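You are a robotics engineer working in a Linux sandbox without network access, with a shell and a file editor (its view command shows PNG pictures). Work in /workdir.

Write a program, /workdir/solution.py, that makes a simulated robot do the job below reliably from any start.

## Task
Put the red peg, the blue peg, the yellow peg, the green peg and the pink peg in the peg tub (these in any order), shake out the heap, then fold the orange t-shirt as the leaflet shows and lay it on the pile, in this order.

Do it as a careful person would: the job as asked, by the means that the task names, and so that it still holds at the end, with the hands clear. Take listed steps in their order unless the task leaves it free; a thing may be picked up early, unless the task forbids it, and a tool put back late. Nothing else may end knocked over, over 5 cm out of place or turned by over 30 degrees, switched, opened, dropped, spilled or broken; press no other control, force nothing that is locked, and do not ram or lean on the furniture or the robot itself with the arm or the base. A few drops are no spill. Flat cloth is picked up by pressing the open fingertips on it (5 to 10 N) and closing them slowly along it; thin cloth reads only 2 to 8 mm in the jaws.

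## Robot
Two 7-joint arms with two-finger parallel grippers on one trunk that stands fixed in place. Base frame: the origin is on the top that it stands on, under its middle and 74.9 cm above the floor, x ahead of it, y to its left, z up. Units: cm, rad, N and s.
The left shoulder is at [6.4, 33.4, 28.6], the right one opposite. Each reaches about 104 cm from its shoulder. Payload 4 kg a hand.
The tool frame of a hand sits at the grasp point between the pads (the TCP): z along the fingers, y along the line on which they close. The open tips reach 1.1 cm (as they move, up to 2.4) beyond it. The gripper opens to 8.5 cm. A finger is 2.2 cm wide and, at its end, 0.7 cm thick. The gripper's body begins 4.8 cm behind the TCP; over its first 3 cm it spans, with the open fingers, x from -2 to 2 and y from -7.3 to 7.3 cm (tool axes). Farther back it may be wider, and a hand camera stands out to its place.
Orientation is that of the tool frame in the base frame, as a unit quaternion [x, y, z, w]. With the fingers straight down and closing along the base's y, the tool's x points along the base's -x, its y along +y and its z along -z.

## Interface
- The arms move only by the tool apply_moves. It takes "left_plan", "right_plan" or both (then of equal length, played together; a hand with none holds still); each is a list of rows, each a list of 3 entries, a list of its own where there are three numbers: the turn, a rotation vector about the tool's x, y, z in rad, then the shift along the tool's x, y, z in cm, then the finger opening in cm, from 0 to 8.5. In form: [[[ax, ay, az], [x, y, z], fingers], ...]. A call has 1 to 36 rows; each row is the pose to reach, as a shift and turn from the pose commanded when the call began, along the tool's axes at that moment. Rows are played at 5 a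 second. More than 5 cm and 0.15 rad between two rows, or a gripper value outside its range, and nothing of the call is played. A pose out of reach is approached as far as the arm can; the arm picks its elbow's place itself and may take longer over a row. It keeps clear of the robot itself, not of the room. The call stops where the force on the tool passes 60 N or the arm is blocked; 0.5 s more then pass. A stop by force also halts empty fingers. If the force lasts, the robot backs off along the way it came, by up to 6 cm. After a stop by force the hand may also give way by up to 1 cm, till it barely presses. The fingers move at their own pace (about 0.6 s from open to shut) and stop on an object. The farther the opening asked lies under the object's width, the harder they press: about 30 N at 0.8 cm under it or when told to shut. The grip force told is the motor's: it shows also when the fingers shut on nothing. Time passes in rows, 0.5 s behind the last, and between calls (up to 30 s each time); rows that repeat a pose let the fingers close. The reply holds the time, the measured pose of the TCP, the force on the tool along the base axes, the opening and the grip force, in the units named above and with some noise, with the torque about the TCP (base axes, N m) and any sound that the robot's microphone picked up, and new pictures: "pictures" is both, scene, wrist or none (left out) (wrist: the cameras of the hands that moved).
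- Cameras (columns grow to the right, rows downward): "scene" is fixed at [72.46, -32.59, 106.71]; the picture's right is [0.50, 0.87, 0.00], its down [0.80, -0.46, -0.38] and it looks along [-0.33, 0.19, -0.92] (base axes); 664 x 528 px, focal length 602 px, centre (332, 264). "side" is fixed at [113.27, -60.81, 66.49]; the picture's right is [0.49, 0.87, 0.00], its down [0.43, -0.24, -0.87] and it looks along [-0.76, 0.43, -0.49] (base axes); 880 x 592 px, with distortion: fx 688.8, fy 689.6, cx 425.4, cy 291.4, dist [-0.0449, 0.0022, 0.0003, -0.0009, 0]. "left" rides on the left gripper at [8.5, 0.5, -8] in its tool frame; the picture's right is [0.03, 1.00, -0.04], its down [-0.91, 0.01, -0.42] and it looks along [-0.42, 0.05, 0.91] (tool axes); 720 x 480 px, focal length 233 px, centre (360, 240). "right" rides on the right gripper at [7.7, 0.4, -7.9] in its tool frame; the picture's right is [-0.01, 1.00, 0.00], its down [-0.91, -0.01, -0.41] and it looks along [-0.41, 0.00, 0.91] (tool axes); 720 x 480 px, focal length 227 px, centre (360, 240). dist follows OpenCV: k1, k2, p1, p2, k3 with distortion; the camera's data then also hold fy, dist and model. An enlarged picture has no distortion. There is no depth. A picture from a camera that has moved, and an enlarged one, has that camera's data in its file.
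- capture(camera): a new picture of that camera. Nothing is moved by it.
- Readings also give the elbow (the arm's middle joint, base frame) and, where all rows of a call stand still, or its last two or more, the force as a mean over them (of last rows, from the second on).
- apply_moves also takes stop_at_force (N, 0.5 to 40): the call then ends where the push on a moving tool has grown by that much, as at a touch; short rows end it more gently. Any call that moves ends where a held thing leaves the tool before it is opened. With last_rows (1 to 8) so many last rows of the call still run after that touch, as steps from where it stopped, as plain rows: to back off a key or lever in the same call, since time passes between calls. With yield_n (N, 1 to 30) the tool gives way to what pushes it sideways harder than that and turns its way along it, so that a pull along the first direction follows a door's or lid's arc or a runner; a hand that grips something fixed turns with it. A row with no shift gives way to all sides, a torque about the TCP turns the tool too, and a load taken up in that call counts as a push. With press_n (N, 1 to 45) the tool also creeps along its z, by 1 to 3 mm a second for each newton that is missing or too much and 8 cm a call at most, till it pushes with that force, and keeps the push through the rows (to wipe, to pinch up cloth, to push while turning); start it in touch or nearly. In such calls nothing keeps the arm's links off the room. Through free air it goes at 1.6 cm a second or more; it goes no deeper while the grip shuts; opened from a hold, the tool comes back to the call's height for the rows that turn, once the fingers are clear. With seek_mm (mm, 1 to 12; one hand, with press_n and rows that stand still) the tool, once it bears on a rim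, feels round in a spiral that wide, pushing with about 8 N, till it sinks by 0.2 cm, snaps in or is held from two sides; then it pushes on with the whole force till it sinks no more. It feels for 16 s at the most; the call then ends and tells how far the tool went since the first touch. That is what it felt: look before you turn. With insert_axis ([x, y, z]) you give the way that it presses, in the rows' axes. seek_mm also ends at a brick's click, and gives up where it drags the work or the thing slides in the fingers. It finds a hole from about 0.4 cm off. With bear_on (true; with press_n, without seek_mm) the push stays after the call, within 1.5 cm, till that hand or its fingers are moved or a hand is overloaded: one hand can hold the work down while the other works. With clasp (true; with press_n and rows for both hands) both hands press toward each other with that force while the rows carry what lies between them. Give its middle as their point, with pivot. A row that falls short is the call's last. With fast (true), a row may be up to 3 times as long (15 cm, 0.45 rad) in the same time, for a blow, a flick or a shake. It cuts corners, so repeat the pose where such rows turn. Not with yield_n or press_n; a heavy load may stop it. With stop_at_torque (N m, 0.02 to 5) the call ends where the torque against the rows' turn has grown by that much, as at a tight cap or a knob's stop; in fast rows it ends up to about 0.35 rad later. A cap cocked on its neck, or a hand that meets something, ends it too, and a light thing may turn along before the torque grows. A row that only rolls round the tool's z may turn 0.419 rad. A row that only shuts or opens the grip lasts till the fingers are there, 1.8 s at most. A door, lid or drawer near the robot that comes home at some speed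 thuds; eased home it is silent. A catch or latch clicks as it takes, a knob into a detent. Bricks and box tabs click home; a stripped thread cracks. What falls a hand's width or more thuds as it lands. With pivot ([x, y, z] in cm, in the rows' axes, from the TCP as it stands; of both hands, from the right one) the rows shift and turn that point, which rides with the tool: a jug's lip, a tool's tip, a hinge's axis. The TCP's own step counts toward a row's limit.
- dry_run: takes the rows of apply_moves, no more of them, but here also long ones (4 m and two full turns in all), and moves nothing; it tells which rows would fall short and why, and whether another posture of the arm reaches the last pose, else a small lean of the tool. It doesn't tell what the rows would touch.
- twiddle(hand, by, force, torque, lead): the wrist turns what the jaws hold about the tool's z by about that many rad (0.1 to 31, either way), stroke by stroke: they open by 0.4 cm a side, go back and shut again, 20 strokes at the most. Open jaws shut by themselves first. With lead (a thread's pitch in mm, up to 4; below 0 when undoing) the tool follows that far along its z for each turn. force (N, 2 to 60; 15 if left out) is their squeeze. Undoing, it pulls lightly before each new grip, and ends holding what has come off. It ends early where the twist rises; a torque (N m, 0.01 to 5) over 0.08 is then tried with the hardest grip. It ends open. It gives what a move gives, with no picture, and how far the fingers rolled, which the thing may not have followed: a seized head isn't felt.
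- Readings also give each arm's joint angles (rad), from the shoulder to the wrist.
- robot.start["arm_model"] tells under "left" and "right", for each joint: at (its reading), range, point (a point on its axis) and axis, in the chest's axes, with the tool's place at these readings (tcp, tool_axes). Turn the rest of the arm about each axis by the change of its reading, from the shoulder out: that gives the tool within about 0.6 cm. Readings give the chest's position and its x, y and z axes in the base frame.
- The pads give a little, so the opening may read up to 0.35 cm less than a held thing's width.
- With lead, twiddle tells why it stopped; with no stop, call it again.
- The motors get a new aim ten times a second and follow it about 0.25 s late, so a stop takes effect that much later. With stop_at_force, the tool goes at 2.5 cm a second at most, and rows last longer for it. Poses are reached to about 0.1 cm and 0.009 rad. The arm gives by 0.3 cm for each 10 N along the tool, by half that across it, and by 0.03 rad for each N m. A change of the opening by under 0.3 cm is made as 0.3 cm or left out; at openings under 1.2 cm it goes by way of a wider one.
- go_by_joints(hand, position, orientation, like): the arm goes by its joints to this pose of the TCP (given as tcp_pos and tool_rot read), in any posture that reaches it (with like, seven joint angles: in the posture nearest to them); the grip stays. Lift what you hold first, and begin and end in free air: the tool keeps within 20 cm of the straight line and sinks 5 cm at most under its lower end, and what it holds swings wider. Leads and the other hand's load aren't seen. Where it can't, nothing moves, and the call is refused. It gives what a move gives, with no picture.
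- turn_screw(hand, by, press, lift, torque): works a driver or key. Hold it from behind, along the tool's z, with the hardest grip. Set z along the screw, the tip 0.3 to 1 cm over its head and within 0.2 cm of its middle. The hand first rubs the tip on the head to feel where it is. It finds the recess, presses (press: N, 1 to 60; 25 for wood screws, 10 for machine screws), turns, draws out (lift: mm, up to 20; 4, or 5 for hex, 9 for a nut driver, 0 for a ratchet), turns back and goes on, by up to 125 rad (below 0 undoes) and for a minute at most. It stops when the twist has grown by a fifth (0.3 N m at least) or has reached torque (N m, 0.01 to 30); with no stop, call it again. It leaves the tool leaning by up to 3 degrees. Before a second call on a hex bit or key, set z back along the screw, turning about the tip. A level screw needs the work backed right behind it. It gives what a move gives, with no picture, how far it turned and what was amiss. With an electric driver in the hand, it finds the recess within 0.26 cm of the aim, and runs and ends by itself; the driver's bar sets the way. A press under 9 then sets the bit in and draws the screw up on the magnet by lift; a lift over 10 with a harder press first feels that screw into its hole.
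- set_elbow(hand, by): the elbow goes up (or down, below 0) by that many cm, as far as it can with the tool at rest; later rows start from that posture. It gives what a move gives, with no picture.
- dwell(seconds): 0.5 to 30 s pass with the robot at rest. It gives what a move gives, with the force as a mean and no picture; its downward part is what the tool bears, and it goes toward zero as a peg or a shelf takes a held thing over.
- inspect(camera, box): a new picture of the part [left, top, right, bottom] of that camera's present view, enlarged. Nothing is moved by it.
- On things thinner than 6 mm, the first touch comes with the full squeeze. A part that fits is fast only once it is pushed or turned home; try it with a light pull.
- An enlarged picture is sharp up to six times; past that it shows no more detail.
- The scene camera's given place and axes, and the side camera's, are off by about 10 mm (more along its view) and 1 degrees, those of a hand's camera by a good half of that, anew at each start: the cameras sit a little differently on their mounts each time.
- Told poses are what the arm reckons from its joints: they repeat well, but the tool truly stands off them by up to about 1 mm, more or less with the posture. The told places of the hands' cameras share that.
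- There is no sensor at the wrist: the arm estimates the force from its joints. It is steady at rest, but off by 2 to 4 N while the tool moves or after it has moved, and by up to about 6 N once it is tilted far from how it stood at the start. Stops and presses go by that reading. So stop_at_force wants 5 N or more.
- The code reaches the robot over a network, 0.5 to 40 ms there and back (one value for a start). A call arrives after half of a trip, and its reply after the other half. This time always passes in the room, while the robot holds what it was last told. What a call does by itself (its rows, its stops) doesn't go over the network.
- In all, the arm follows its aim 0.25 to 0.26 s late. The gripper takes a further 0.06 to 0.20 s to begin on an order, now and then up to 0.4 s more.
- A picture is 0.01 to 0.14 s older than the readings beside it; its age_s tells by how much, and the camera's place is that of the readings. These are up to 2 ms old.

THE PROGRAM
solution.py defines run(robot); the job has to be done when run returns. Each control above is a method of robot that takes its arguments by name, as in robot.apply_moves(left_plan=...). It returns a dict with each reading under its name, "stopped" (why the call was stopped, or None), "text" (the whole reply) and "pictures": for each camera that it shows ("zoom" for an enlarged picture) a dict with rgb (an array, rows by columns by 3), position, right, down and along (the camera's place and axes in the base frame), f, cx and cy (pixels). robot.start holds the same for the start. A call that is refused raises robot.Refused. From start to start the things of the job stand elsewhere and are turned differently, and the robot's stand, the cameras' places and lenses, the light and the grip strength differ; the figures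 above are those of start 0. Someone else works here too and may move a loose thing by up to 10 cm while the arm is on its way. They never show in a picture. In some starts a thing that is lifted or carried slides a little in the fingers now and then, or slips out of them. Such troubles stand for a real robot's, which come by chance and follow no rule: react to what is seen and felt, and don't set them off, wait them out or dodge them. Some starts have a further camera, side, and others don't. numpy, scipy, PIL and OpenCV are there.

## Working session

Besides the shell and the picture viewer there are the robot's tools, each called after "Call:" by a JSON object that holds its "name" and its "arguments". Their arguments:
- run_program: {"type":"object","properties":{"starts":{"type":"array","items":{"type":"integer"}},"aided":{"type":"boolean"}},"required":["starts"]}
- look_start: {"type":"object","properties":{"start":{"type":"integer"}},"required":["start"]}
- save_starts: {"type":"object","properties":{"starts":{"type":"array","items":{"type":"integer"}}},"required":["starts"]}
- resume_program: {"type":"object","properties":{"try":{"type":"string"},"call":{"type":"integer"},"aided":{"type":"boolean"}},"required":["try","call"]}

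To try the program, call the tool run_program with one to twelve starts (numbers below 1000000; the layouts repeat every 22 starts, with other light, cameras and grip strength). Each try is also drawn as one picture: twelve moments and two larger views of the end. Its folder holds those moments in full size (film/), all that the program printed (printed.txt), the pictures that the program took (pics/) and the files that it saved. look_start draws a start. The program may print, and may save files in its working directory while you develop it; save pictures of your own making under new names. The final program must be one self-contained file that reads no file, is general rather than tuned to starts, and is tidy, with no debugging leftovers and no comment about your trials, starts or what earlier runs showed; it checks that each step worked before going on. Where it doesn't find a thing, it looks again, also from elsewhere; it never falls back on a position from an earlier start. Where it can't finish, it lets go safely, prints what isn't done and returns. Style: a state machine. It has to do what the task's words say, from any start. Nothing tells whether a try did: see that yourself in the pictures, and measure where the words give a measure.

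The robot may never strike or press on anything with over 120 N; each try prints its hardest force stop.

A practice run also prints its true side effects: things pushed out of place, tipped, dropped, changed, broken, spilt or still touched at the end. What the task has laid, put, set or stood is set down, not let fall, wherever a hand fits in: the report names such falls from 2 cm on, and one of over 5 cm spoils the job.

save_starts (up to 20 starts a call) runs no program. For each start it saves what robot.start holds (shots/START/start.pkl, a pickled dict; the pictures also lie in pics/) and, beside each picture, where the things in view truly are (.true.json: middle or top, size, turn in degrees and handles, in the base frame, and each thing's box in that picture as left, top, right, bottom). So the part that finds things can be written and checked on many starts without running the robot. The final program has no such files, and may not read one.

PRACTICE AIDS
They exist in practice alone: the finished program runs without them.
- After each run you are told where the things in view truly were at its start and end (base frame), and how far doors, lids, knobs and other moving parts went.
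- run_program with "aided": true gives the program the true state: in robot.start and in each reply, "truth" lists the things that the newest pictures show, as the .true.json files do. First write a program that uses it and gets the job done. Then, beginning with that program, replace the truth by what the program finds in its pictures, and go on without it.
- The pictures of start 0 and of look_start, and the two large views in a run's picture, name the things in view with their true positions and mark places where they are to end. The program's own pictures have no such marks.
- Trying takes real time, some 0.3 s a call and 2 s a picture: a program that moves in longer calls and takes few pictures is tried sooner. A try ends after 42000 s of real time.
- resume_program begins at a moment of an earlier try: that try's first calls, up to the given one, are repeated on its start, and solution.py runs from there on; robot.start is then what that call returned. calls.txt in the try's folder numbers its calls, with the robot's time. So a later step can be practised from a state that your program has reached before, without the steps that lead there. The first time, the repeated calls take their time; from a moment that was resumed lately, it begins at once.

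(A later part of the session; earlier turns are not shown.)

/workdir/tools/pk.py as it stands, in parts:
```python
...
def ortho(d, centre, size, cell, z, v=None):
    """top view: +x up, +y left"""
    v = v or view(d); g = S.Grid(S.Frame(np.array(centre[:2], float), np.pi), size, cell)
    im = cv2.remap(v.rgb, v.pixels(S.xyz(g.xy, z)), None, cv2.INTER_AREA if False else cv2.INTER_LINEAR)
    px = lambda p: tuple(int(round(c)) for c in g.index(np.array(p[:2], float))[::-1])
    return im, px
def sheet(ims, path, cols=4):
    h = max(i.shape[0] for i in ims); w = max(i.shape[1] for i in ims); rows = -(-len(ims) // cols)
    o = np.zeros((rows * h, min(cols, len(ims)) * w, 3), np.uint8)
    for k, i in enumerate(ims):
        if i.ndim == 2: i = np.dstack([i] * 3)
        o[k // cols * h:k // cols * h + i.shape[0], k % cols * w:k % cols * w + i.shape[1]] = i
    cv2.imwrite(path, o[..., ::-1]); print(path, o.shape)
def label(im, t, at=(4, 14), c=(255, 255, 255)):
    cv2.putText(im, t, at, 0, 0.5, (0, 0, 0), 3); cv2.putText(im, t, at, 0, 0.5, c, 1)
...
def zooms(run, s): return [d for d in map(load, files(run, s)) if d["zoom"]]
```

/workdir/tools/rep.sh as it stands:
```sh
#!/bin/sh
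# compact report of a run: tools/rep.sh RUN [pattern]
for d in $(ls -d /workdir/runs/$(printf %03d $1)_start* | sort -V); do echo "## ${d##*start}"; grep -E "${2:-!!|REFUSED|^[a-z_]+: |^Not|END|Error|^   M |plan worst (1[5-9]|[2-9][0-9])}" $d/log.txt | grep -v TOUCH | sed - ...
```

Call:
{"name": "run_program", "arguments": {"starts": [0,3,4,5,6,7,8,9,10,13,21,17], "aided": true}}

```text
start 0: the program ran to its end; ended at 611 s after 346 calls; force stops 1, the hardest at 83 N; side effects: wa pile board was pushed out of place; wa pile was pushed out of place; wa pile was pushed out of place; picture: runs/027_start0/film.png
truly, at the start (base frame, cm): red peg middle [23.7, -23.7, 0.6], turned 100.0 degrees; peg tub inside top [27.8, -11.7, 0.4], turned 6.0 degrees; blue peg middle [15.6, -24.2, -0.3], turned -77.0 degrees; yellow peg middle [34.5, -22.8, 0.6], turned 97.0 degrees; green peg middle [16.5, -35.7, -0.3], turned 150.0 degrees; pink peg middle [33.1, -36.8, 0.6], turned 125.0 degrees; orange t-shirt middle [62.1, -2.2, 2.3], its own corners (two of the hem, then the upper outer ends) [[66.6, -8.8, -0.7], [62.1, -3.0, -0.7], [68.0, 7.1, -0.8], [58.3, -10.8, -0.8]], the middle of its top edge [59.8, 6.2, -0.4], 21% lying open; peg tub middle [27.8, -11.7, 1.8], turned 6.0 degrees; folding leaflet middle [51.6, 24.7, 12.4], turned 7.0 degrees; peg board middle [28.9, -21.6, -0.4], turned 6.0 degrees
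truly, at the end (base frame, cm): red peg middle [33.3, -9.7, 1.0], turned 95.0 degrees; peg tub inside top [28.9, -10.0, 0.4], turned 6.0 degrees; blue peg middle [27.4, -10.6, 1.0], turned -84.0 degrees; yellow peg middle [25.8, -10.4, 1.0], turned 96.0 degrees; green peg middle [31.3, -9.9, 1.0], turned 97.0 degrees; pink peg middle [29.2, -9.9, 1.0], turned 96.0 degrees; orange t-shirt middle [51.1, -10.7, 4.8], its own corners (two of the hem, then the upper outer ends) [[54.0, -11.7, 2.2], [59.1, -7.7, -0.7], [47.8, -11.9, 4.2], [44.3, -15.5, 4.2]], the middle of its top edge [48.3, -3.8, 3.3], 20% lying open; folding leaflet middle [51.6, 24.7, 12.4], turned 7.0 degrees

start 3: the program ran to its end; ended at 482 s after 293 calls; force stops 0; side effects: none; picture: runs/027_start3/film.png
truly, at the start (base frame, cm): red peg middle [23.1, -24.8, 0.9], turned 99.0 degrees; peg tub inside top [27.5, -12.9, 0.7], turned 5.0 degrees; blue peg middle [15.6, -30.9, 0.0], turned 156.0 degrees; yellow peg middle [33.9, -24.1, 0.9], turned 96.0 degrees; green peg middle [25.8, -34.3, 0.9], turned 89.0 degrees; pink peg middle [18.1, -38.7, 0.2], turned 62.0 degrees; orange t-shirt middle [59.0, -1.0, 2.6], its own corners (two of the hem, then the upper outer ends) [[59.5, -8.9, -0.4], [58.6, -1.7, -0.4], [68.8, 4.0, -0.5], [51.3, -6.5, -0.5]], the middle of its top edge [61.2, 7.4, -0.1], 21% lying open; folding leaflet middle [59.0, 23.3, 12.7], turned 0.0 degrees; peg tub middle [27.5, -12.9, 2.1], turned 5.0 degrees
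truly, at the end (base frame, cm): red peg middle [31.1, -12.5, 1.3], turned 96.0 degrees; peg tub inside top [27.5, -12.9, 0.7], turned 5.0 degrees; blue peg middle [27.2, -12.8, 1.3], turned -86.0 degrees; yellow peg middle [23.6, -13.7, 1.3], turned 99.0 degrees; green peg middle [29.0, -12.9, 1.7], turned 94.0 degrees; pink peg middle [25.1, -13.0, 1.3], turned 94.0 degrees; orange t-shirt middle [54.9, -2.7, 0.9], its own corners (two of the hem, then the upper outer ends) [[56.9, 4.3, 1.7], [51.4, 4.9, 3.5], [51.4, 4.0, 0.3], [55.9, 0.6, 1.1]], the middle of its top edge [55.6, 8.8, -0.2], 25% lying open; folding leaflet middle [59.0, 23.3, 12.7], turned 0.0 degrees

start 4: the program ran to its end; ended at 669 s after 349 calls; force stops 0; side effects: none; picture: runs/027_start4/film.png
truly, at the start (base frame, cm): red peg middle [17.7, -20.1, 1.2], turned 91.0 degrees; peg tub inside top [23.7, -8.9, 1.0], turned -3.0 degrees; blue peg middle [23.1, -20.1, 1.2], turned 85.0 degrees; yellow peg middle [28.5, -21.0, 1.2], turned 88.0 degrees; green peg middle [10.7, -18.5, 0.3], turned 103.0 degrees; pink peg middle [27.5, -34.4, 1.2], turned -128.0 degrees; orange t-shirt middle [63.2, -1.9, 2.9], its own corners (two of the hem, then the upper outer ends) [[63.6, -9.8, -0.2], [62.9, -2.6, -0.2], [73.1, 2.9, -0.2], [55.5, -7.3, -0.2]], the middle of its top edge [65.6, 6.4, 0.2], 21% lying open; peg tub middle [23.7, -8.9, 2.4], turned -3.0 degrees; folding leaflet middle [65.9, 23.3, 12.9], turned 3.0 degrees
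truly, at the end (base frame, cm): red peg middle [19.5, -8.7, 1.6], turned 92.0 degrees; peg tub inside top [23.7, -8.9, 1.0], turned -3.0 degrees; blue peg middle [27.1, -9.1, 1.6], turned 88.0 degrees; yellow peg middle [23.3, -8.9, 1.6], turned 90.0 degrees; green peg middle [25.1, -8.8, 2.0], turned 86.0 degrees; pink peg middle [20.9, -9.0, 1.8], turned -91.0 degrees; orange t-shirt middle [52.5, -18.2, 0.4], its own corners (two of the hem, then the upper outer ends) [[33.7, -0.2, 0.3], [63.0, 2.5, -0.2], [76.8, -23.5, 0.4], [31.7, -31.3, 0.0]], the middle of its top edge [55.3, -26.0, -0.1], 73% lying open; folding leaflet middle [66.0, 23.5, 12.9], turned 3.0 degrees

start 5: the program ran to its end; ended at 545 s after 296 calls; force stops 0; side effects: none; picture: runs/027_start5/film.png
truly, at the start (base frame, cm): red peg middle [22.6, -22.3, 1.4], turned 101.0 degrees; peg tub inside top [26.7, -10.3, 1.2], turned 7.0 degrees; blue peg middle [15.4, -22.2, 0.5], turned 114.0 degrees; yellow peg middle [33.4, -21.4, 1.4], turned 98.0 degrees; green peg middle [20.4, -36.3, 1.2], turned -26.0 degrees; pink peg middle [32.4, -30.8, 1.4], turned 104.0 degrees; orange t-shirt middle [56.9, 0.5, 3.0], its own corners (two of the hem, then the upper outer ends) [[58.6, -7.3, 0.0], [56.6, -0.3, 0.0], [65.8, 6.9, 0.0], [50.1, -6.2, 0.0]], the middle of its top edge [57.7, 9.1, 0.4], 21% lying open; peg tub middle [26.7, -10.3, 2.6], turned 7.0 degrees; peg board middle [27.8, -20.2, 0.3], turned 7.0 degrees
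truly, at the end (base frame, cm): red peg middle [30.4, -10.0, 1.8], turned 97.0 degrees; peg tub inside top [26.7, -10.3, 1.2], turned 7.0 degrees; blue peg middle [26.6, -10.6, 1.8], turned 100.0 degrees; yellow peg middle [30.8, -9.9, 3.0], turned 90.0 degrees; green peg middle [24.9, -10.8, 1.8], turned -83.0 degrees; pink peg middle [28.4, -9.9, 2.1], turned 100.0 degrees; orange t-shirt middle [92.7, -10.8, 6.9], its own corners (two of the hem, then the upper outer ends) [[90.7, -5.5, 5.2], [100.9, -7.6, 5.2], [94.4, -5.5, 5.8], [95.7, -7.3, 5.0]], the middle of its top edge [98.0, -2.1, 5.1], 26% lying open; folding leaflet middle [61.1, 25.6, 13.1], turned 1.0 degrees

start 6: the program ran to its end; ended at 565 s after 304 calls; force stops 0; side effects: none; picture: runs/027_start6/film.png
truly, at the start (base frame, cm): red peg middle [18.6, -22.6, 1.5], turned 96.0 degrees; peg tub inside top [23.5, -10.9, 1.3], turned 2.0 degrees; blue peg middle [29.8, -37.3, 1.4], turned 75.0 degrees; yellow peg middle [29.4, -22.5, 1.5], turned 93.0 degrees; green peg middle [14.8, -38.2, 1.2], turned -119.0 degrees; pink peg middle [11.4, -14.6, 0.6], turned 75.0 degrees; orange t-shirt middle [59.3, -3.8, 3.1], its own corners (two of the hem, then the upper outer ends) [[63.1, -10.8, 0.1], [59.3, -4.5, 0.1], [66.2, 4.9, 0.1], [54.7, -12.0, 0.1]], the middle of its top edge [57.9, 4.8, 0.5], 21% lying open; folding leaflet middle [65.6, 23.1, 13.2], turned 6.0 degrees; peg tub middle [23.5, -10.9, 2.7], turned 2.0 degrees; peg board middle [24.0, -20.9, 0.4], turned 2.0 degrees; folded cream t-shirt middle [84.6, -21.7, 4.0], turned -19.0 degrees
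truly, at the end (base frame, cm): red peg middle [19.8, -11.6, 1.9], turned 89.0 degrees; peg tub inside top [23.4, -12.4, 1.3], turned -2.0 degrees; blue peg middle [25.2, -12.0, 1.9], turned 87.0 degrees; yellow peg middle [23.6, -11.4, 1.9], turned 92.0 degrees; green peg middle [22.3, -12.0, 2.1], turned 94.0 degrees; pink peg middle [27.0, -12.7, 1.9], turned 84.0 degrees; orange t-shirt middle [85.4, -23.8, 6.5], its own corners (two of the hem, then the upper outer ends) [[82.6, -12.7, 5.9], [94.2, -18.1, 6.1], [93.5, -23.4, 7.2], [87.2, -21.6, 5.9]], the middle of its top edge [88.4, -13.6, 5.2], 27% lying open; folding leaflet middle [65.5, 23.1, 13.2], turned 6.0 degrees

start 7: the program ran to its end; ended at 621 s after 345 calls; force stops 0; side effects: none; picture: runs/027_start7/film.png
truly, at the start (base frame, cm): red peg middle [26.6, -38.3, 1.4], turned -149.0 degrees; peg tub inside top [26.9, -13.6, 1.2], turned 0.0 degrees; blue peg middle [26.9, -24.8, 1.4], turned 88.0 degrees; yellow peg middle [33.2, -39.1, 1.4], turned -34.0 degrees; green peg middle [16.3, -39.7, 0.7], turned -42.0 degrees; pink peg middle [13.8, -21.7, 0.5], turned 66.0 degrees; orange t-shirt middle [59.7, -5.2, 3.1], its own corners (two of the hem, then the upper outer ends) [[61.4, -12.9, 0.0], [59.4, -5.9, 0.0], [68.6, 1.3, 0.0], [53.0, -11.9, 0.0]], the middle of its top edge [60.5, 3.5, 0.4], 20% lying open; peg tub middle [26.9, -13.6, 2.6], turned 0.0 degrees; folding leaflet middle [62.5, 20.6, 13.2], turned 3.0 degrees
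truly, at the end (base frame, cm): red peg middle [25.6, -13.8, 1.8], turned -104.0 degrees; peg tub inside top [26.8, -13.5, 1.2], turned 0.0 degrees; blue peg middle [30.3, -13.3, 1.8], turned 90.0 degrees; yellow peg middle [28.5, -13.9, 1.8], turned -83.0 degrees; green peg middle [25.0, -13.5, 3.2], turned 91.0 degrees; pink peg middle [23.3, -13.3, 1.8], turned 89.0 degrees; orange t-shirt middle [90.4, -15.9, 6.4], its own corners (two of the hem, then the upper outer ends) [[81.0, -9.2, 5.5], [95.4, -9.2, 5.3], [95.1, -10.3, 5.6], [84.8, -9.0, 5.2]], the middle of its top edge [87.6, -5.2, 5.1], 29% lying open; folding leaflet middle [62.8, 21.4, 13.2], turned 1.0 degrees

start 8: the program ran to its end; ended at 562 s after 293 calls; force stops 0; side effects: wa tub tipped; picture: runs/027_start8/film.png
truly, at the start (base frame, cm): red peg middle [23.0, -15.8, 1.5], turned 100.0 degrees; peg tub inside top [27.1, -3.7, 1.3], turned 6.0 degrees; blue peg middle [16.7, -19.8, 0.6], turned -81.0 degrees; yellow peg middle [33.8, -14.9, 1.5], turned 97.0 degrees; green peg middle [32.3, -28.1, 1.5], turned 32.0 degrees; pink peg middle [17.2, -29.5, 0.6], turned -76.0 degrees; orange t-shirt middle [64.5, 9.2, 3.1], its own corners (two of the hem, then the upper outer ends) [[66.7, 1.6, 0.1], [64.3, 8.5, 0.1], [73.1, 16.2, 0.1], [58.2, 2.2, 0.1]], the middle of its top edge [64.9, 17.9, 0.5], 21% lying open; folding leaflet middle [51.0, 32.4, 13.2], turned 0.0 degrees; peg tub middle [27.1, -3.7, 2.7], turned 6.0 degrees; peg board middle [28.2, -13.7, 0.4], turned 6.0 degrees
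truly, at the end (base frame, cm): red peg middle [54.1, 4.8, 0.8], turned -178.0 degrees; peg tub inside top [49.8, 7.3, 5.5], turned -95.0 degrees; blue peg middle [50.7, 7.0, 2.6], turned -89.0 degrees; yellow peg middle [54.7, 12.5, 0.8], turned 173.0 degrees; green peg middle [53.7, 6.5, 0.9], turned -180.0 degrees; pink peg middle [50.6, 9.1, 3.2], turned -95.0 degrees; orange t-shirt middle [97.7, -10.8, 6.6], its own corners (two of the hem, then the upper outer ends) [[90.4, -6.8, 5.7], [98.7, -4.7, 6.0], [97.3, -4.5, 5.6], [100.1, -7.9, 6.5]], the middle of its top edge [93.6, 1.1, 5.2], 26% lying open; folding leaflet middle [51.3, 34.2, 13.2], turned -3.0 degrees

start 9: the program ran to its end; ended at 750 s after 411 calls; force stops 0; side effects: wa peg board was pushed out of place; picture: runs/027_start9/film.png
truly, at the start (base frame, cm): red peg middle [18.4, -21.3, 0.9], turned 95.0 degrees; peg tub inside top [23.5, -9.7, 0.7], turned 1.0 degrees; blue peg middle [23.8, -20.9, 0.9], turned 89.0 degrees; yellow peg middle [8.2, -12.1, 0.0], turned -116.0 degrees; green peg middle [9.9, -23.0, 0.0], turned 136.0 degrees; pink peg middle [27.4, -30.6, 0.9], turned 98.0 degrees; orange t-shirt middle [54.4, 3.8, 2.6], its own corners (two of the hem, then the upper outer ends) [[56.3, -3.9, -0.4], [54.1, 3.1, -0.4], [63.2, 10.5, -0.5], [47.8, -3.0, -0.5]], the middle of its top edge [55.1, 12.5, -0.1], 20% lying open; peg tub middle [23.5, -9.7, 2.1], turned 1.0 degrees; folding leaflet middle [47.9, 28.4, 12.7], turned 2.0 degrees; peg board middle [23.8, -19.7, -0.1], turned 1.0 degrees
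truly, at the end (base frame, cm): red peg middle [21.4, -4.6, 1.3], turned 94.0 degrees; peg tub inside top [24.2, -3.6, 0.7], turned -10.0 degrees; blue peg middle [29.2, -5.2, 1.3], turned 76.0 degrees; yellow peg middle [22.9, -4.5, 1.5], turned -91.0 degrees; green peg middle [24.7, -4.1, 1.3], turned 86.0 degrees; pink peg middle [26.4, -4.3, 1.3], turned 78.0 degrees; orange t-shirt middle [56.8, -9.5, 0.2], its own corners (two of the hem, then the upper outer ends) [[32.2, 0.9, 0.6], [59.2, 15.1, 0.7], [66.2, -11.7, 3.4], [44.9, -30.2, 0.1]], the middle of its top edge [68.9, -21.2, -0.4], 78% lying open; folding leaflet middle [47.9, 28.4, 12.7], turned 2.0 degrees

start 10: the program ran to its end; ended at 523 s after 282 calls; force stops 0; side effects: wa pile board was pushed out of place; picture: runs/027_start10/film.png
truly, at the start (base frame, cm): red peg middle [20.1, -18.7, 1.4], turned 104.0 degrees; peg tub inside top [23.5, -6.4, 1.2], turned 10.0 degrees; blue peg middle [10.1, -9.7, 0.5], turned -104.0 degrees; yellow peg middle [30.8, -17.1, 1.4], turned 101.0 degrees; green peg middle [21.6, -33.1, 1.4], turned 119.0 degrees; pink peg middle [29.7, -31.3, 1.4], turned 44.0 degrees; orange t-shirt middle [57.7, 4.0, 3.1], its own corners (two of the hem, then the upper outer ends) [[61.0, -3.2, 0.0], [57.6, 3.3, 0.0], [65.2, 12.1, 0.0], [52.5, -3.8, 0.0]], the middle of its top edge [56.9, 12.7, 0.4], 20% lying open; folding leaflet middle [43.8, 28.2, 13.2], turned 5.0 degrees; peg tub middle [23.5, -6.4, 2.6], turned 10.0 degrees; peg board middle [25.2, -16.3, 0.4], turned 10.0 degrees
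truly, at the end (base frame, cm): red peg middle [28.1, -4.8, 1.8], turned 109.0 degrees; peg tub inside top [24.7, -5.7, 1.2], turned 18.0 degrees; blue peg middle [24.8, -5.6, 1.8], turned -71.0 degrees; yellow peg middle [21.5, -6.7, 1.8], turned 110.0 degrees; green peg middle [23.2, -6.5, 1.8], turned 106.0 degrees; pink peg middle [26.2, -4.8, 1.8], turned 112.0 degrees; orange t-shirt middle [82.2, -16.9, 6.5], its own corners (two of the hem, then the upper outer ends) [[76.8, -10.9, 5.1], [88.2, -8.2, 5.4], [86.3, -13.8, 6.0], [78.9, -11.2, 6.8]], the middle of its top edge [82.0, -5.4, 5.1], 26% lying open; folding leaflet middle [43.8, 28.2, 13.2], turned 5.0 degrees

start 13: the program ran to its end; ended at 606 s after 399 calls; force stops 0; side effects: wa pile board was pushed out of place; picture: runs/027_start13/film.png
truly, at the start (base frame, cm): red peg middle [19.2, -19.5, 1.4], turned 93.0 degrees; peg tub inside top [24.8, -8.1, 1.2], turned -1.0 degrees; blue peg middle [24.6, -19.3, 1.4], turned 87.0 degrees; yellow peg middle [30.0, -20.0, 1.4], turned 90.0 degrees; green peg middle [10.7, -22.5, 0.5], turned -122.0 degrees; pink peg middle [26.4, -32.7, 1.4], turned 157.0 degrees; orange t-shirt middle [53.9, -0.2, 3.1], its own corners (two of the hem, then the upper outer ends) [[55.0, -8.0, 0.0], [53.6, -0.9, 0.0], [63.3, 5.6, 0.0], [46.6, -6.2, 0.0]], the middle of its top edge [55.4, 8.4, 0.4], 21% lying open; folding leaflet middle [51.3, 25.2, 13.2], turned 2.0 degrees; peg board middle [24.6, -18.1, 0.4], turned -1.0 degrees; peg tub middle [24.8, -8.1, 2.6], turned -1.0 degrees
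truly, at the end (base frame, cm): red peg middle [21.1, -7.9, 1.8], turned 92.0 degrees; peg tub inside top [24.8, -8.1, 1.2], turned -1.0 degrees; blue peg middle [28.1, -8.1, 1.8], turned 91.0 degrees; yellow peg middle [24.8, -8.0, 1.8], turned 90.0 degrees; green peg middle [26.4, -8.2, 1.8], turned -90.0 degrees; pink peg middle [23.1, -7.9, 1.8], turned -90.0 degrees; orange t-shirt middle [64.7, -16.4, 5.3], its own corners (two of the hem, then the upper outer ends) [[58.1, -10.5, 5.6], [69.7, -11.2, 5.3], [67.1, -8.7, 5.1], [63.3, -10.2, 5.8]], the middle of its top edge [70.2, -5.0, 5.1], 30% lying open; folding leaflet middle [51.3, 25.2, 13.2], turned 2.0 degrees

start 21: the program ran to its end; ended at 591 s after 338 calls; force stops 1, the hardest at 71 N; side effects: none; picture: runs/027_start21/film.png
truly, at the start (base frame, cm): red peg middle [53.8, -44.3, 1.1], turned 178.0 degrees; peg tub inside top [42.9, -37.7, 0.9], turned 84.0 degrees; blue peg middle [54.1, -38.9, 1.1], turned 172.0 degrees; yellow peg middle [51.3, -52.3, 0.2], turned 130.0 degrees; green peg middle [69.0, -36.5, 1.1], turned 72.0 degrees; pink peg middle [64.8, -53.6, 0.2], turned 45.0 degrees; orange t-shirt middle [37.7, -8.3, 2.8], its own corners (two of the hem, then the upper outer ends) [[45.6, -8.1, -0.2], [38.3, -8.7, -0.2], [33.1, 1.7, -0.3], [42.9, -16.2, -0.3]], the middle of its top edge [29.4, -5.8, 0.2], 21% lying open; peg tub middle [42.9, -37.7, 2.3], turned 84.0 degrees; peg board middle [52.9, -38.7, 0.1], turned 84.0 degrees; folding leaflet middle [16.3, 0.2, 12.9], turned 83.0 degrees
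truly, at the end (base frame, cm): red peg middle [42.8, -41.2, 1.5], turned 176.0 degrees; peg tub inside top [42.9, -37.5, 0.9], turned 83.0 degrees; blue peg middle [43.4, -34.1, 1.5], turned 173.0 degrees; yellow peg middle [42.4, -39.3, 1.9], turned 171.0 degrees; green peg middle [43.5, -37.5, 1.5], turned -7.0 degrees; pink peg middle [43.6, -35.8, 1.5], turned -4.0 degrees; orange t-shirt middle [59.9, 31.2, 6.4], its own corners (two of the hem, then the upper outer ends) [[55.6, 28.5, 6.1], [49.1, 36.8, 4.8], [53.7, 32.3, 4.8], [59.8, 27.8, 6.3]], the middle of its top edge [48.4, 31.4, 4.9], 27% lying open; peg tub middle [42.9, -37.5, 2.3], turned 83.0 degrees; folded cream t-shirt middle [57.2, 30.7, 3.7], turned 93.0 degrees; peg board middle [52.8, -38.2, 0.1], turned 83.0 degrees; folded blue t-shirt middle [57.0, 31.0, 1.5], turned 90.0 degrees; pile board middle [57.3, 31.2, 0.1], turned 92.0 degrees

start 17: the program ran to its end; ended at 787 s after 431 calls; force stops 1, the hardest at 83 N; side effects: wa pile board was pushed out of place; picture: runs/027_start17/film.png
truly, at the start (base frame, cm): red peg middle [17.6, -30.3, 0.5], turned 8.0 degrees; peg tub inside top [19.4, -16.7, 1.2], turned 86.0 degrees; blue peg middle [30.6, -17.4, 1.4], turned 174.0 degrees; yellow peg middle [31.5, -12.1, 1.4], turned 177.0 degrees; green peg middle [46.7, -25.5, 0.7], turned -118.0 degrees; pink peg middle [43.1, -13.9, 1.4], turned -83.0 degrees; orange t-shirt middle [14.9, 16.5, 3.1], its own corners (two of the hem, then the upper outer ends) [[22.7, 18.0, 0.1], [15.6, 16.2, 0.1], [8.7, 25.6, 0.0], [21.4, 9.6, 0.0]], the middle of its top edge [6.3, 17.6, 0.4], 21% lying open; peg board middle [29.4, -17.3, 0.4], turned 86.0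 degrees
truly, at the end (base frame, cm): red peg middle [19.8, -16.7, 1.8], turned -3.0 degrees; peg tub inside top [19.6, -16.5, 1.2], turned 88.0 degrees; blue peg middle [19.7, -12.9, 1.8], turned 177.0 degrees; yellow peg middle [19.3, -20.3, 1.8], turned 179.0 degrees; green peg middle [19.6, -18.6, 2.0], turned 178.0 degrees; pink peg middle [20.1, -14.3, 2.0], turned 0.0 degrees; orange t-shirt middle [25.5, 18.9, 1.6], its own corners (two of the hem, then the upper outer ends) [[27.3, 29.7, 1.8], [18.6, 21.5, 1.4], [24.5, 23.8, 0.6], [21.6, 20.1, 1.8]], the middle of its top edge [19.0, 29.0, 0.1], 24% lying open; folded cream t-shirt middle [28.5, 54.5, 3.9], turned 119.0 degrees; folded blue t-shirt middle [28.3, 55.6, 1.8], turned 116.0 degrees; pile board middle [28.4, 55.0, 0.4], turned 117.0 degrees
```

```bash
cd /workdir; W=200 tools/rep.sh 27 '!!|REFUSED|^[a-z_]+: |^Not|END|Error' | cut -c1-210 | head -120
cat > tools/seq.py <<'EOF'
"""tools/seq.py RUN starts...: a row of small top views per start"""
import sys; sys.path.insert(0,'/workdir/tools')
from pk import *
run=int(sys.argv[1]); rows=[]; N=int(os.environ.get('N',12)); C=float(os.environ.get('C',0.4))
for s in map(int,sys.argv[2:]):
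    ims=[]
    for d in zooms(run,s):
        if d['state'] in ('shake_out','trail','lay_on_pile','slide_pile','see_pile') and not os.environ.get('ALL'): continue
        im,px=ortho(d,np.mean(d['mem']['job']['laid'],0),(64,64),C/2,0.3); im=cv2.resize(im,None,fx=.5,fy=.5,interpolation=cv2.INTER_AREA)
        label(im,f"{s}:{int(d['file'][-7:-4])} {d['state'][:5]}"); ims.append(im)
    rows+=ims+[ims[0]*0]*(-len(ims)%N) if ims else []
sheet(rows,'/workdir/view/a.png',N)
EOF
python3 tools/seq.py 27 0 3 4 5 6 7
```

```text
## 0
c261 apply_m15 L[79.2,-12.5,17.2] h-168 l[56,9] o4.48 F[-1,-0,-4] sw1 R[88.6,-1.6,13.3] h42 l[29,36] o4.52 F[4,3,7] sw6 !! left hand out of reach: row 1 (row 1: the arm would meet the other arm; short
check_pile: a move fell short
c263 apply_m7 L[78.7,-12.5,19.5] h-168 l[56,9] o3.95 F[-5,-2,1] sw1 R[87.9,-1.8,15.9] h43 l[29,37] o3.99 F[7,4,4] sw7 !! left hand out of reach: row 1 (row 1: the arm would meet the other arm; short b
recover: a move fell short
shake_out: a move fell short
shake_out: a move fell short
c288 apply_m11 L[70.7,15.9,10] h-10 l[12,-2] o3.95 F[0,1,-1] sw3 R[42,-43.9,36.3] h-17 l[-0,0] o3.99 F[2,-2,-1] sw1 !! stopped in row 4 (left hand): the held thing left the tool
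c301 apply_m9 L[75.3,11.7,19] h-30 l[25,-8] o0.0 F[-1,0,-1] sw3 !! stopped in row 4 (left hand): the held thing left the tool
shake_out: what was held left the fingers
shake_out: a move fell short
recover: a move fell short
c319 apply_m3 L[52.2,-9.2,3.2] h15 l[10,-10] o0.15 F[0,1,6] sw2 !! stopped in row 3 (left hand): the force on the tool passed its limit at 83 N
recover: a move was stopped: stopped in row 3 (left hand): the force on the tool passed its limit at 83 N (the readings are from after the stop); the commanded pose is now the measured one
fetch_pile: the pile is not to be seen
Not done: fold the t-shirt; lay it on the pile
END t=610.8 real=4256 cpu=34
## 3
c141 apply_m15 L[37.9,-28.6,26] h-7 l[12,-20] o4.03 F[0,1,3] sw4 R[67.4,-33.6,13.5] h-0 l[-0,-0] o4.03 F[0,1,0] sw5 !! left hand out of reach: row 3 (row 3: the arm would meet the other arm; short by 
judge: a move fell short
c143 apply_m7 L[38,-28.5,27] h-7 l[12,-20] o4.03 F[-0,2,2] sw2 R[66.8,-33.6,16.3] h0 l[-0,-0] o4.03 F[-1,0,1] sw4 !! left hand out of reach: row 1 (row 1: the arm would meet the other arm; short by 1.
recover: a move fell short
fetch_pile: the arms can't get there
fetch_pile: the arms can't get there
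fetch_pile: the arms can't get there
fetch_pile: the arms can't get there
fetch_pile: the arms can't get there
fetch_pile: the arms can't get there
fetch_pile: the arms can't get there
fetch_pile: the arms can't get there
fetch_pile: the arms can't get there
fetch_pile: the arms can't get there
fetch_pile: the arms can't get there
fetch_pile: the arms can't get there
fetch_pile: the arms can't get there
Not done: fold the t-shirt; lay it on the pile
END t=482.2 real=2033 cpu=38
## 4
c207 apply_m12 L[44.6,2.4,6.6] h21 l[-0,0] o0.38 F[-0,0,-1] sw19 R[70.4,-7,3.8] h-42 l[5,-5] o0.29 F[-0,1,-1] sw7 !! left hand out of reach: row 4 (row 4: the arm would meet the other arm; short by 1.
c209 apply_m10 L[44.5,2.3,6.8] h21 l[-0,0] o0.38 F[1,-0,-0] sw15 R[70.5,-7.1,3.9] h-42 l[5,-5] o0.29 F[-1,1,-1] sw7 !! left hand out of reach: row 2 (row 2: the arm would meet the other arm; short by 
c211 apply_m10 L[44.6,2.4,7] h21 l[0,0] o0.38 F[1,-1,-2] sw14 R[70.6,-7.2,3.9] h-42 l[5,-5] o0.29 F[-0,-1,0] sw7 !! left hand out of reach: row 2 (row 2: the arm would meet the other arm; short by 1.9
c213 apply_m10 L[44.6,1.5,7.7] h21 l[-0,-0] o0.38 F[0,2,-2] sw19 R[70.5,-7.1,3.9] h-41 l[5,-4] o0.29 F[0,0,-1] sw7 !! left hand out of reach: row 2 (row 2: the arm would meet the other arm; short by 0
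fold_sides: a move fell short
c313 apply_m16 L[74.9,-23,0.7] h-56 l[19,-30] o4.03 F[1,1,-2] sw0 R[32.3,-30.2,5.6] h-37 l[0,0] o4.32 F[-1,-1,1] sw5 !! stopped in row 16 (left hand): the arm was blocked
lay_by_sleeves: a move was stopped: stopped in row 16 (left hand): the arm was blocked; the commanded pose is now the measured one
lay_by_sleeves: a move fell short
recover: a move fell short
c330 apply_m10 L[36.5,1,29.5] h43 l[0,-0] o4.03 F[-1,0,-1] sw3 R[62.5,1.4,9.7] h-30 l[-0,0] o4.32 F[0,0,0] sw0 !! left hand out of reach: row 7 (row 7: the arm would meet the other arm; short by 2.6 c
lay_by_hem: a move fell short
c338 apply_m16 L[74.6,-23.1,0.1] h-56 l[18,-30] o4.06 F[0,2,-2] sw4 R[32.3,-30.4,5.6] h-35 l[-0,-0] o4.32 F[-1,0,0] sw2 !! stopped in row 16 (left hand): the arm was blocked
lay_by_sleeves: a move was stopped: stopped in row 16 (left hand): the arm was blocked; the commanded pose is now the measured one
Not done: fold the t-shirt; lay it on the pile
END t=669.4 real=4659 cpu=37
## 5
END t=544.8 real=3823 cpu=32
## 6
c81 apply_m9 R[15.7,-27.5,23.6] h-30 l[9,3] o4.03 F[1,-0,-2] sw3 !! right hand out of reach: row 4 (row 4: the arm would meet the robot's body; short by 3.1 cm and 0.297 rad)
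take_peg: a move fell short
c89 apply_m9 R[15.6,-27.6,23.9] h-28 l[8,2] o4.03 F[1,0,-1] sw2 !! right hand out of reach: row 3 (row 3: the arm would meet the robot's body; short by 0.4 cm and 0.035 rad)
take_peg: a move fell short
c97 apply_m9 R[15.7,-27.5,24.1] h-28 l[9,2] o4.03 F[0,0,-0] sw1 !! right hand out of reach: row 3 (row 3: the arm would meet the robot's body; short by 0.5 cm and 0.052 rad)
take_peg: a move fell short
END t=564.9 real=3987 cpu=32
## 7
lay_by_sleeves: a move fell short
c193 apply_m17 L[77.7,-27.7,1.4] h-41 l[36,-32] o4.09 F[-2,2,-4] sw2 R[39.2,-34.6,4.7] h-33 l[-0,0] o4.03 F[0,-1,1] sw2 !! stopped in row 17 (left hand): the arm was blocked (hand on something outside
lay_by_sleeves: a move was stopped: stopped in row 17 (left hand): the arm was blocked (hand on something outside); the commanded pose is now the measured one
c293 apply_m17 L[84.6,-24.9,20.5] h-182 l[50,-29] o4.47 F[-1,0,-2] sw5 R[97.7,-21.6,13.7] h0 l[43,14] o4.21 F[2,0,1] sw1 !! left hand out of reach: row 2 (row 2: the arm would meet the other arm; shor
check_pile: a move fell short
c295 apply_m7 L[84.5,-24.7,21.9] h-182 l[50,-29] o4.0 F[-2,4,0] sw5 R[97,-21.8,16.1] h1 l[43,15] o3.89 F[3,-3,-3] sw1 !! left hand out of reach: row 1 (row 1: the arm would meet the other arm; short b
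recover: a move fell short
shake_out: the arms can't get there
shake_out: the arms can't get there
shake_out: the arms can't get there
shake_out: the arms can't get there
Not done: fold the t-shirt; lay it on the pile
END t=621.2 real=4330 cpu=36
## 8
lay_by_sleeves: a move fell short
c164 apply_m4 L[75.8,-12.4,2.3] h-165 l[39,-7] o0.69 F[1,-2,6] sw2 !! stopped in row 4 (left hand): the held thing left the tool
END t=561.6 real=4333 cpu=32
## 9
lay_by_sleeves: a move fell short
c169 apply_m12 L[71.6,4.5,0.4] h-60 l[22,-9] o0.19 F[-0,1,0] sw0 !! stopped in row 12 (right hand): the held thing left the tool
c294 apply_m15 L[37.5,-5.6,19.4] h-81 l[-0,-0] o0.0 F[-0,0,-1] sw4 R[52.3,-28.4,19.6] h8 l[0,-0] o0.43 F[-1,-1,0] sw2 !! heard: thud / stopped in row 4 (left hand): the held thing left the tool
lay_by_hem: what was held left the fingers
c355 apply_m16 L[76.5,-22.9,-0.3] h-49 l[26,-31] o4.27 F[-1,1,-3] sw3 R[37.6,-26.6,4.4] h120 l[-0,-0] o4.27 F[-0,-1,0] sw7 !! stopped in row 16 (left hand): the arm was blocked
lay_by_sleeves: a move was stopped: stopped in row 16 (left hand): the arm was blocked; the commanded pose is now the measured one
c363 apply_m16 L[76.6,-23,0.2] h-53 l[24,-34] o4.27 F[-1,1,-2] sw5 R[37.7,-26.6,4.4] h119 l[-0,0] o4.27 F[-1,0,-0] sw7 !! stopped in row 16 (left hand): the arm was blocked
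lay_by_sleeves: a move was stopped: stopped in row 16 (left hand): the arm was blocked; the commanded pose is now the measured one
c399 apply_m9 L[74.7,-10.5,15.6] h-15 l[29,-18] o0.29 F[-1,-0,-0] sw2 R[35.5,-22.6,16.5] h-45 l[-0,-0] o0.0 F[-1,-2,1] sw1 !! stopped in row 4 (right hand): the held thing left the tool
lay_by_sleeves: what was held left the fingers
Not done: shake out the heap; fold the t-shirt; lay it on the pile
END t=749.6 real=5342 cpu=38
## 10
END t=523.2 real=3914 cpu=32
## 13
c218 apply_m13 L[66.1,-17.6,25.6] h24 l[55,-4] o4.48 F[-1,-0,1] sw21 R[79.4,-16,14] h15 l[23,5] o3.96 F[-1,0,2] sw2 !! left hand out of reach: row 2 (row 2: the arm would meet the other arm; short by 
c220 apply_m12 L[66.2,-17.6,25.6] h24 l[55,-4] o4.48 F[0,-1,-0] sw15 R[79.5,-15.8,14.1] h15 l[23,5] o3.96 F[-0,1,1] sw2 !! left hand out of reach: row 1 (row 1: the arm would meet the other arm; short
c222 apply_m12 L[66.2,-17.5,26.8] h26 l[56,-4] o4.48 F[2,-2,1] sw15 R[79.5,-15.8,14] h15 l[24,6] o3.96 F[0,1,1] sw2 !! left hand out of reach: row 1 (row 1: the arm would meet the other arm; short by 
c224 apply_m12 L[66.2,-17.6,26.8] h26 l[56,-4] o4.48 F[0,-0,0] sw15 R[79.5,-15.8,14] h15 l[23,5] o3.96 F[-1,1,2] sw2 !! left hand out of reach: row 1 (row 1: the arm would meet the other arm; short by
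check_pile: a move fell short
c226 apply_m7 L[66.1,-17.5,27.9] h26 l[56,-4] o4.0 F[1,-1,1] sw15 R[78.7,-16.1,16.8] h15 l[23,5] o3.96 F[-2,2,1] sw2 !! left hand out of reach: row 1 (row 1: the arm would meet the other arm; short by
c228 apply_m7 L[66.1,-17.5,27.9] h26 l[56,-4] o4.0 F[-0,1,-0] sw11 R[78.6,-16.1,16.8] h15 l[23,5] o3.96 F[-2,2,1] sw1 !! left hand out of reach: row 1 (row 1: the arm would meet the other arm; short b
c230 apply_m7 L[66.1,-17.5,28] h26 l[56,-4] o4.0 F[-0,-1,0] sw10 R[78.7,-16.1,16.7] h15 l[23,5] o3.96 F[-1,2,2] sw1 !! left hand out of reach: row 1 (row 1: the arm would meet the other arm; short by 
c232 apply_m7 L[66.1,-17.5,28.1] h26 l[56,-4] o4.0 F[-1,-1,-0] sw10 R[78.7,-16,16.8] h15 l[23,5] o3.96 F[-1,1,1] sw1 !! left hand out of reach: row 1 (row 1: the arm would meet the other arm; short by
recover: a move fell short
shake_out: the fingers closed on nothing
c250 apply_m12 L[75.2,4,2.2] h-13 l[16,-5] o4.04 F[-0,1,0] sw2 R[41.9,-43.9,36.3] h-15 l[-0,0] o3.96 F[-2,0,2] sw1 !! stopped in row 3 (left hand): the held thing left the tool
shake_out: a move fell short
shake_out: a move fell short
recover: a move fell short
fetch_pile: the pile is not to be seen
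fetch_pile: the pile is not to be seen
fetch_pile: the pile is not to be seen
fetch_pile: the pile is not to be seen
fetch_pile: the pile is not to be seen
fetch_pile: the pile is not to be seen
fetch_pile: the pile is not to be seen
fetch_pile: the pile is not to be seen
/workdir/view/a.png (1600, 1920, 3)
```

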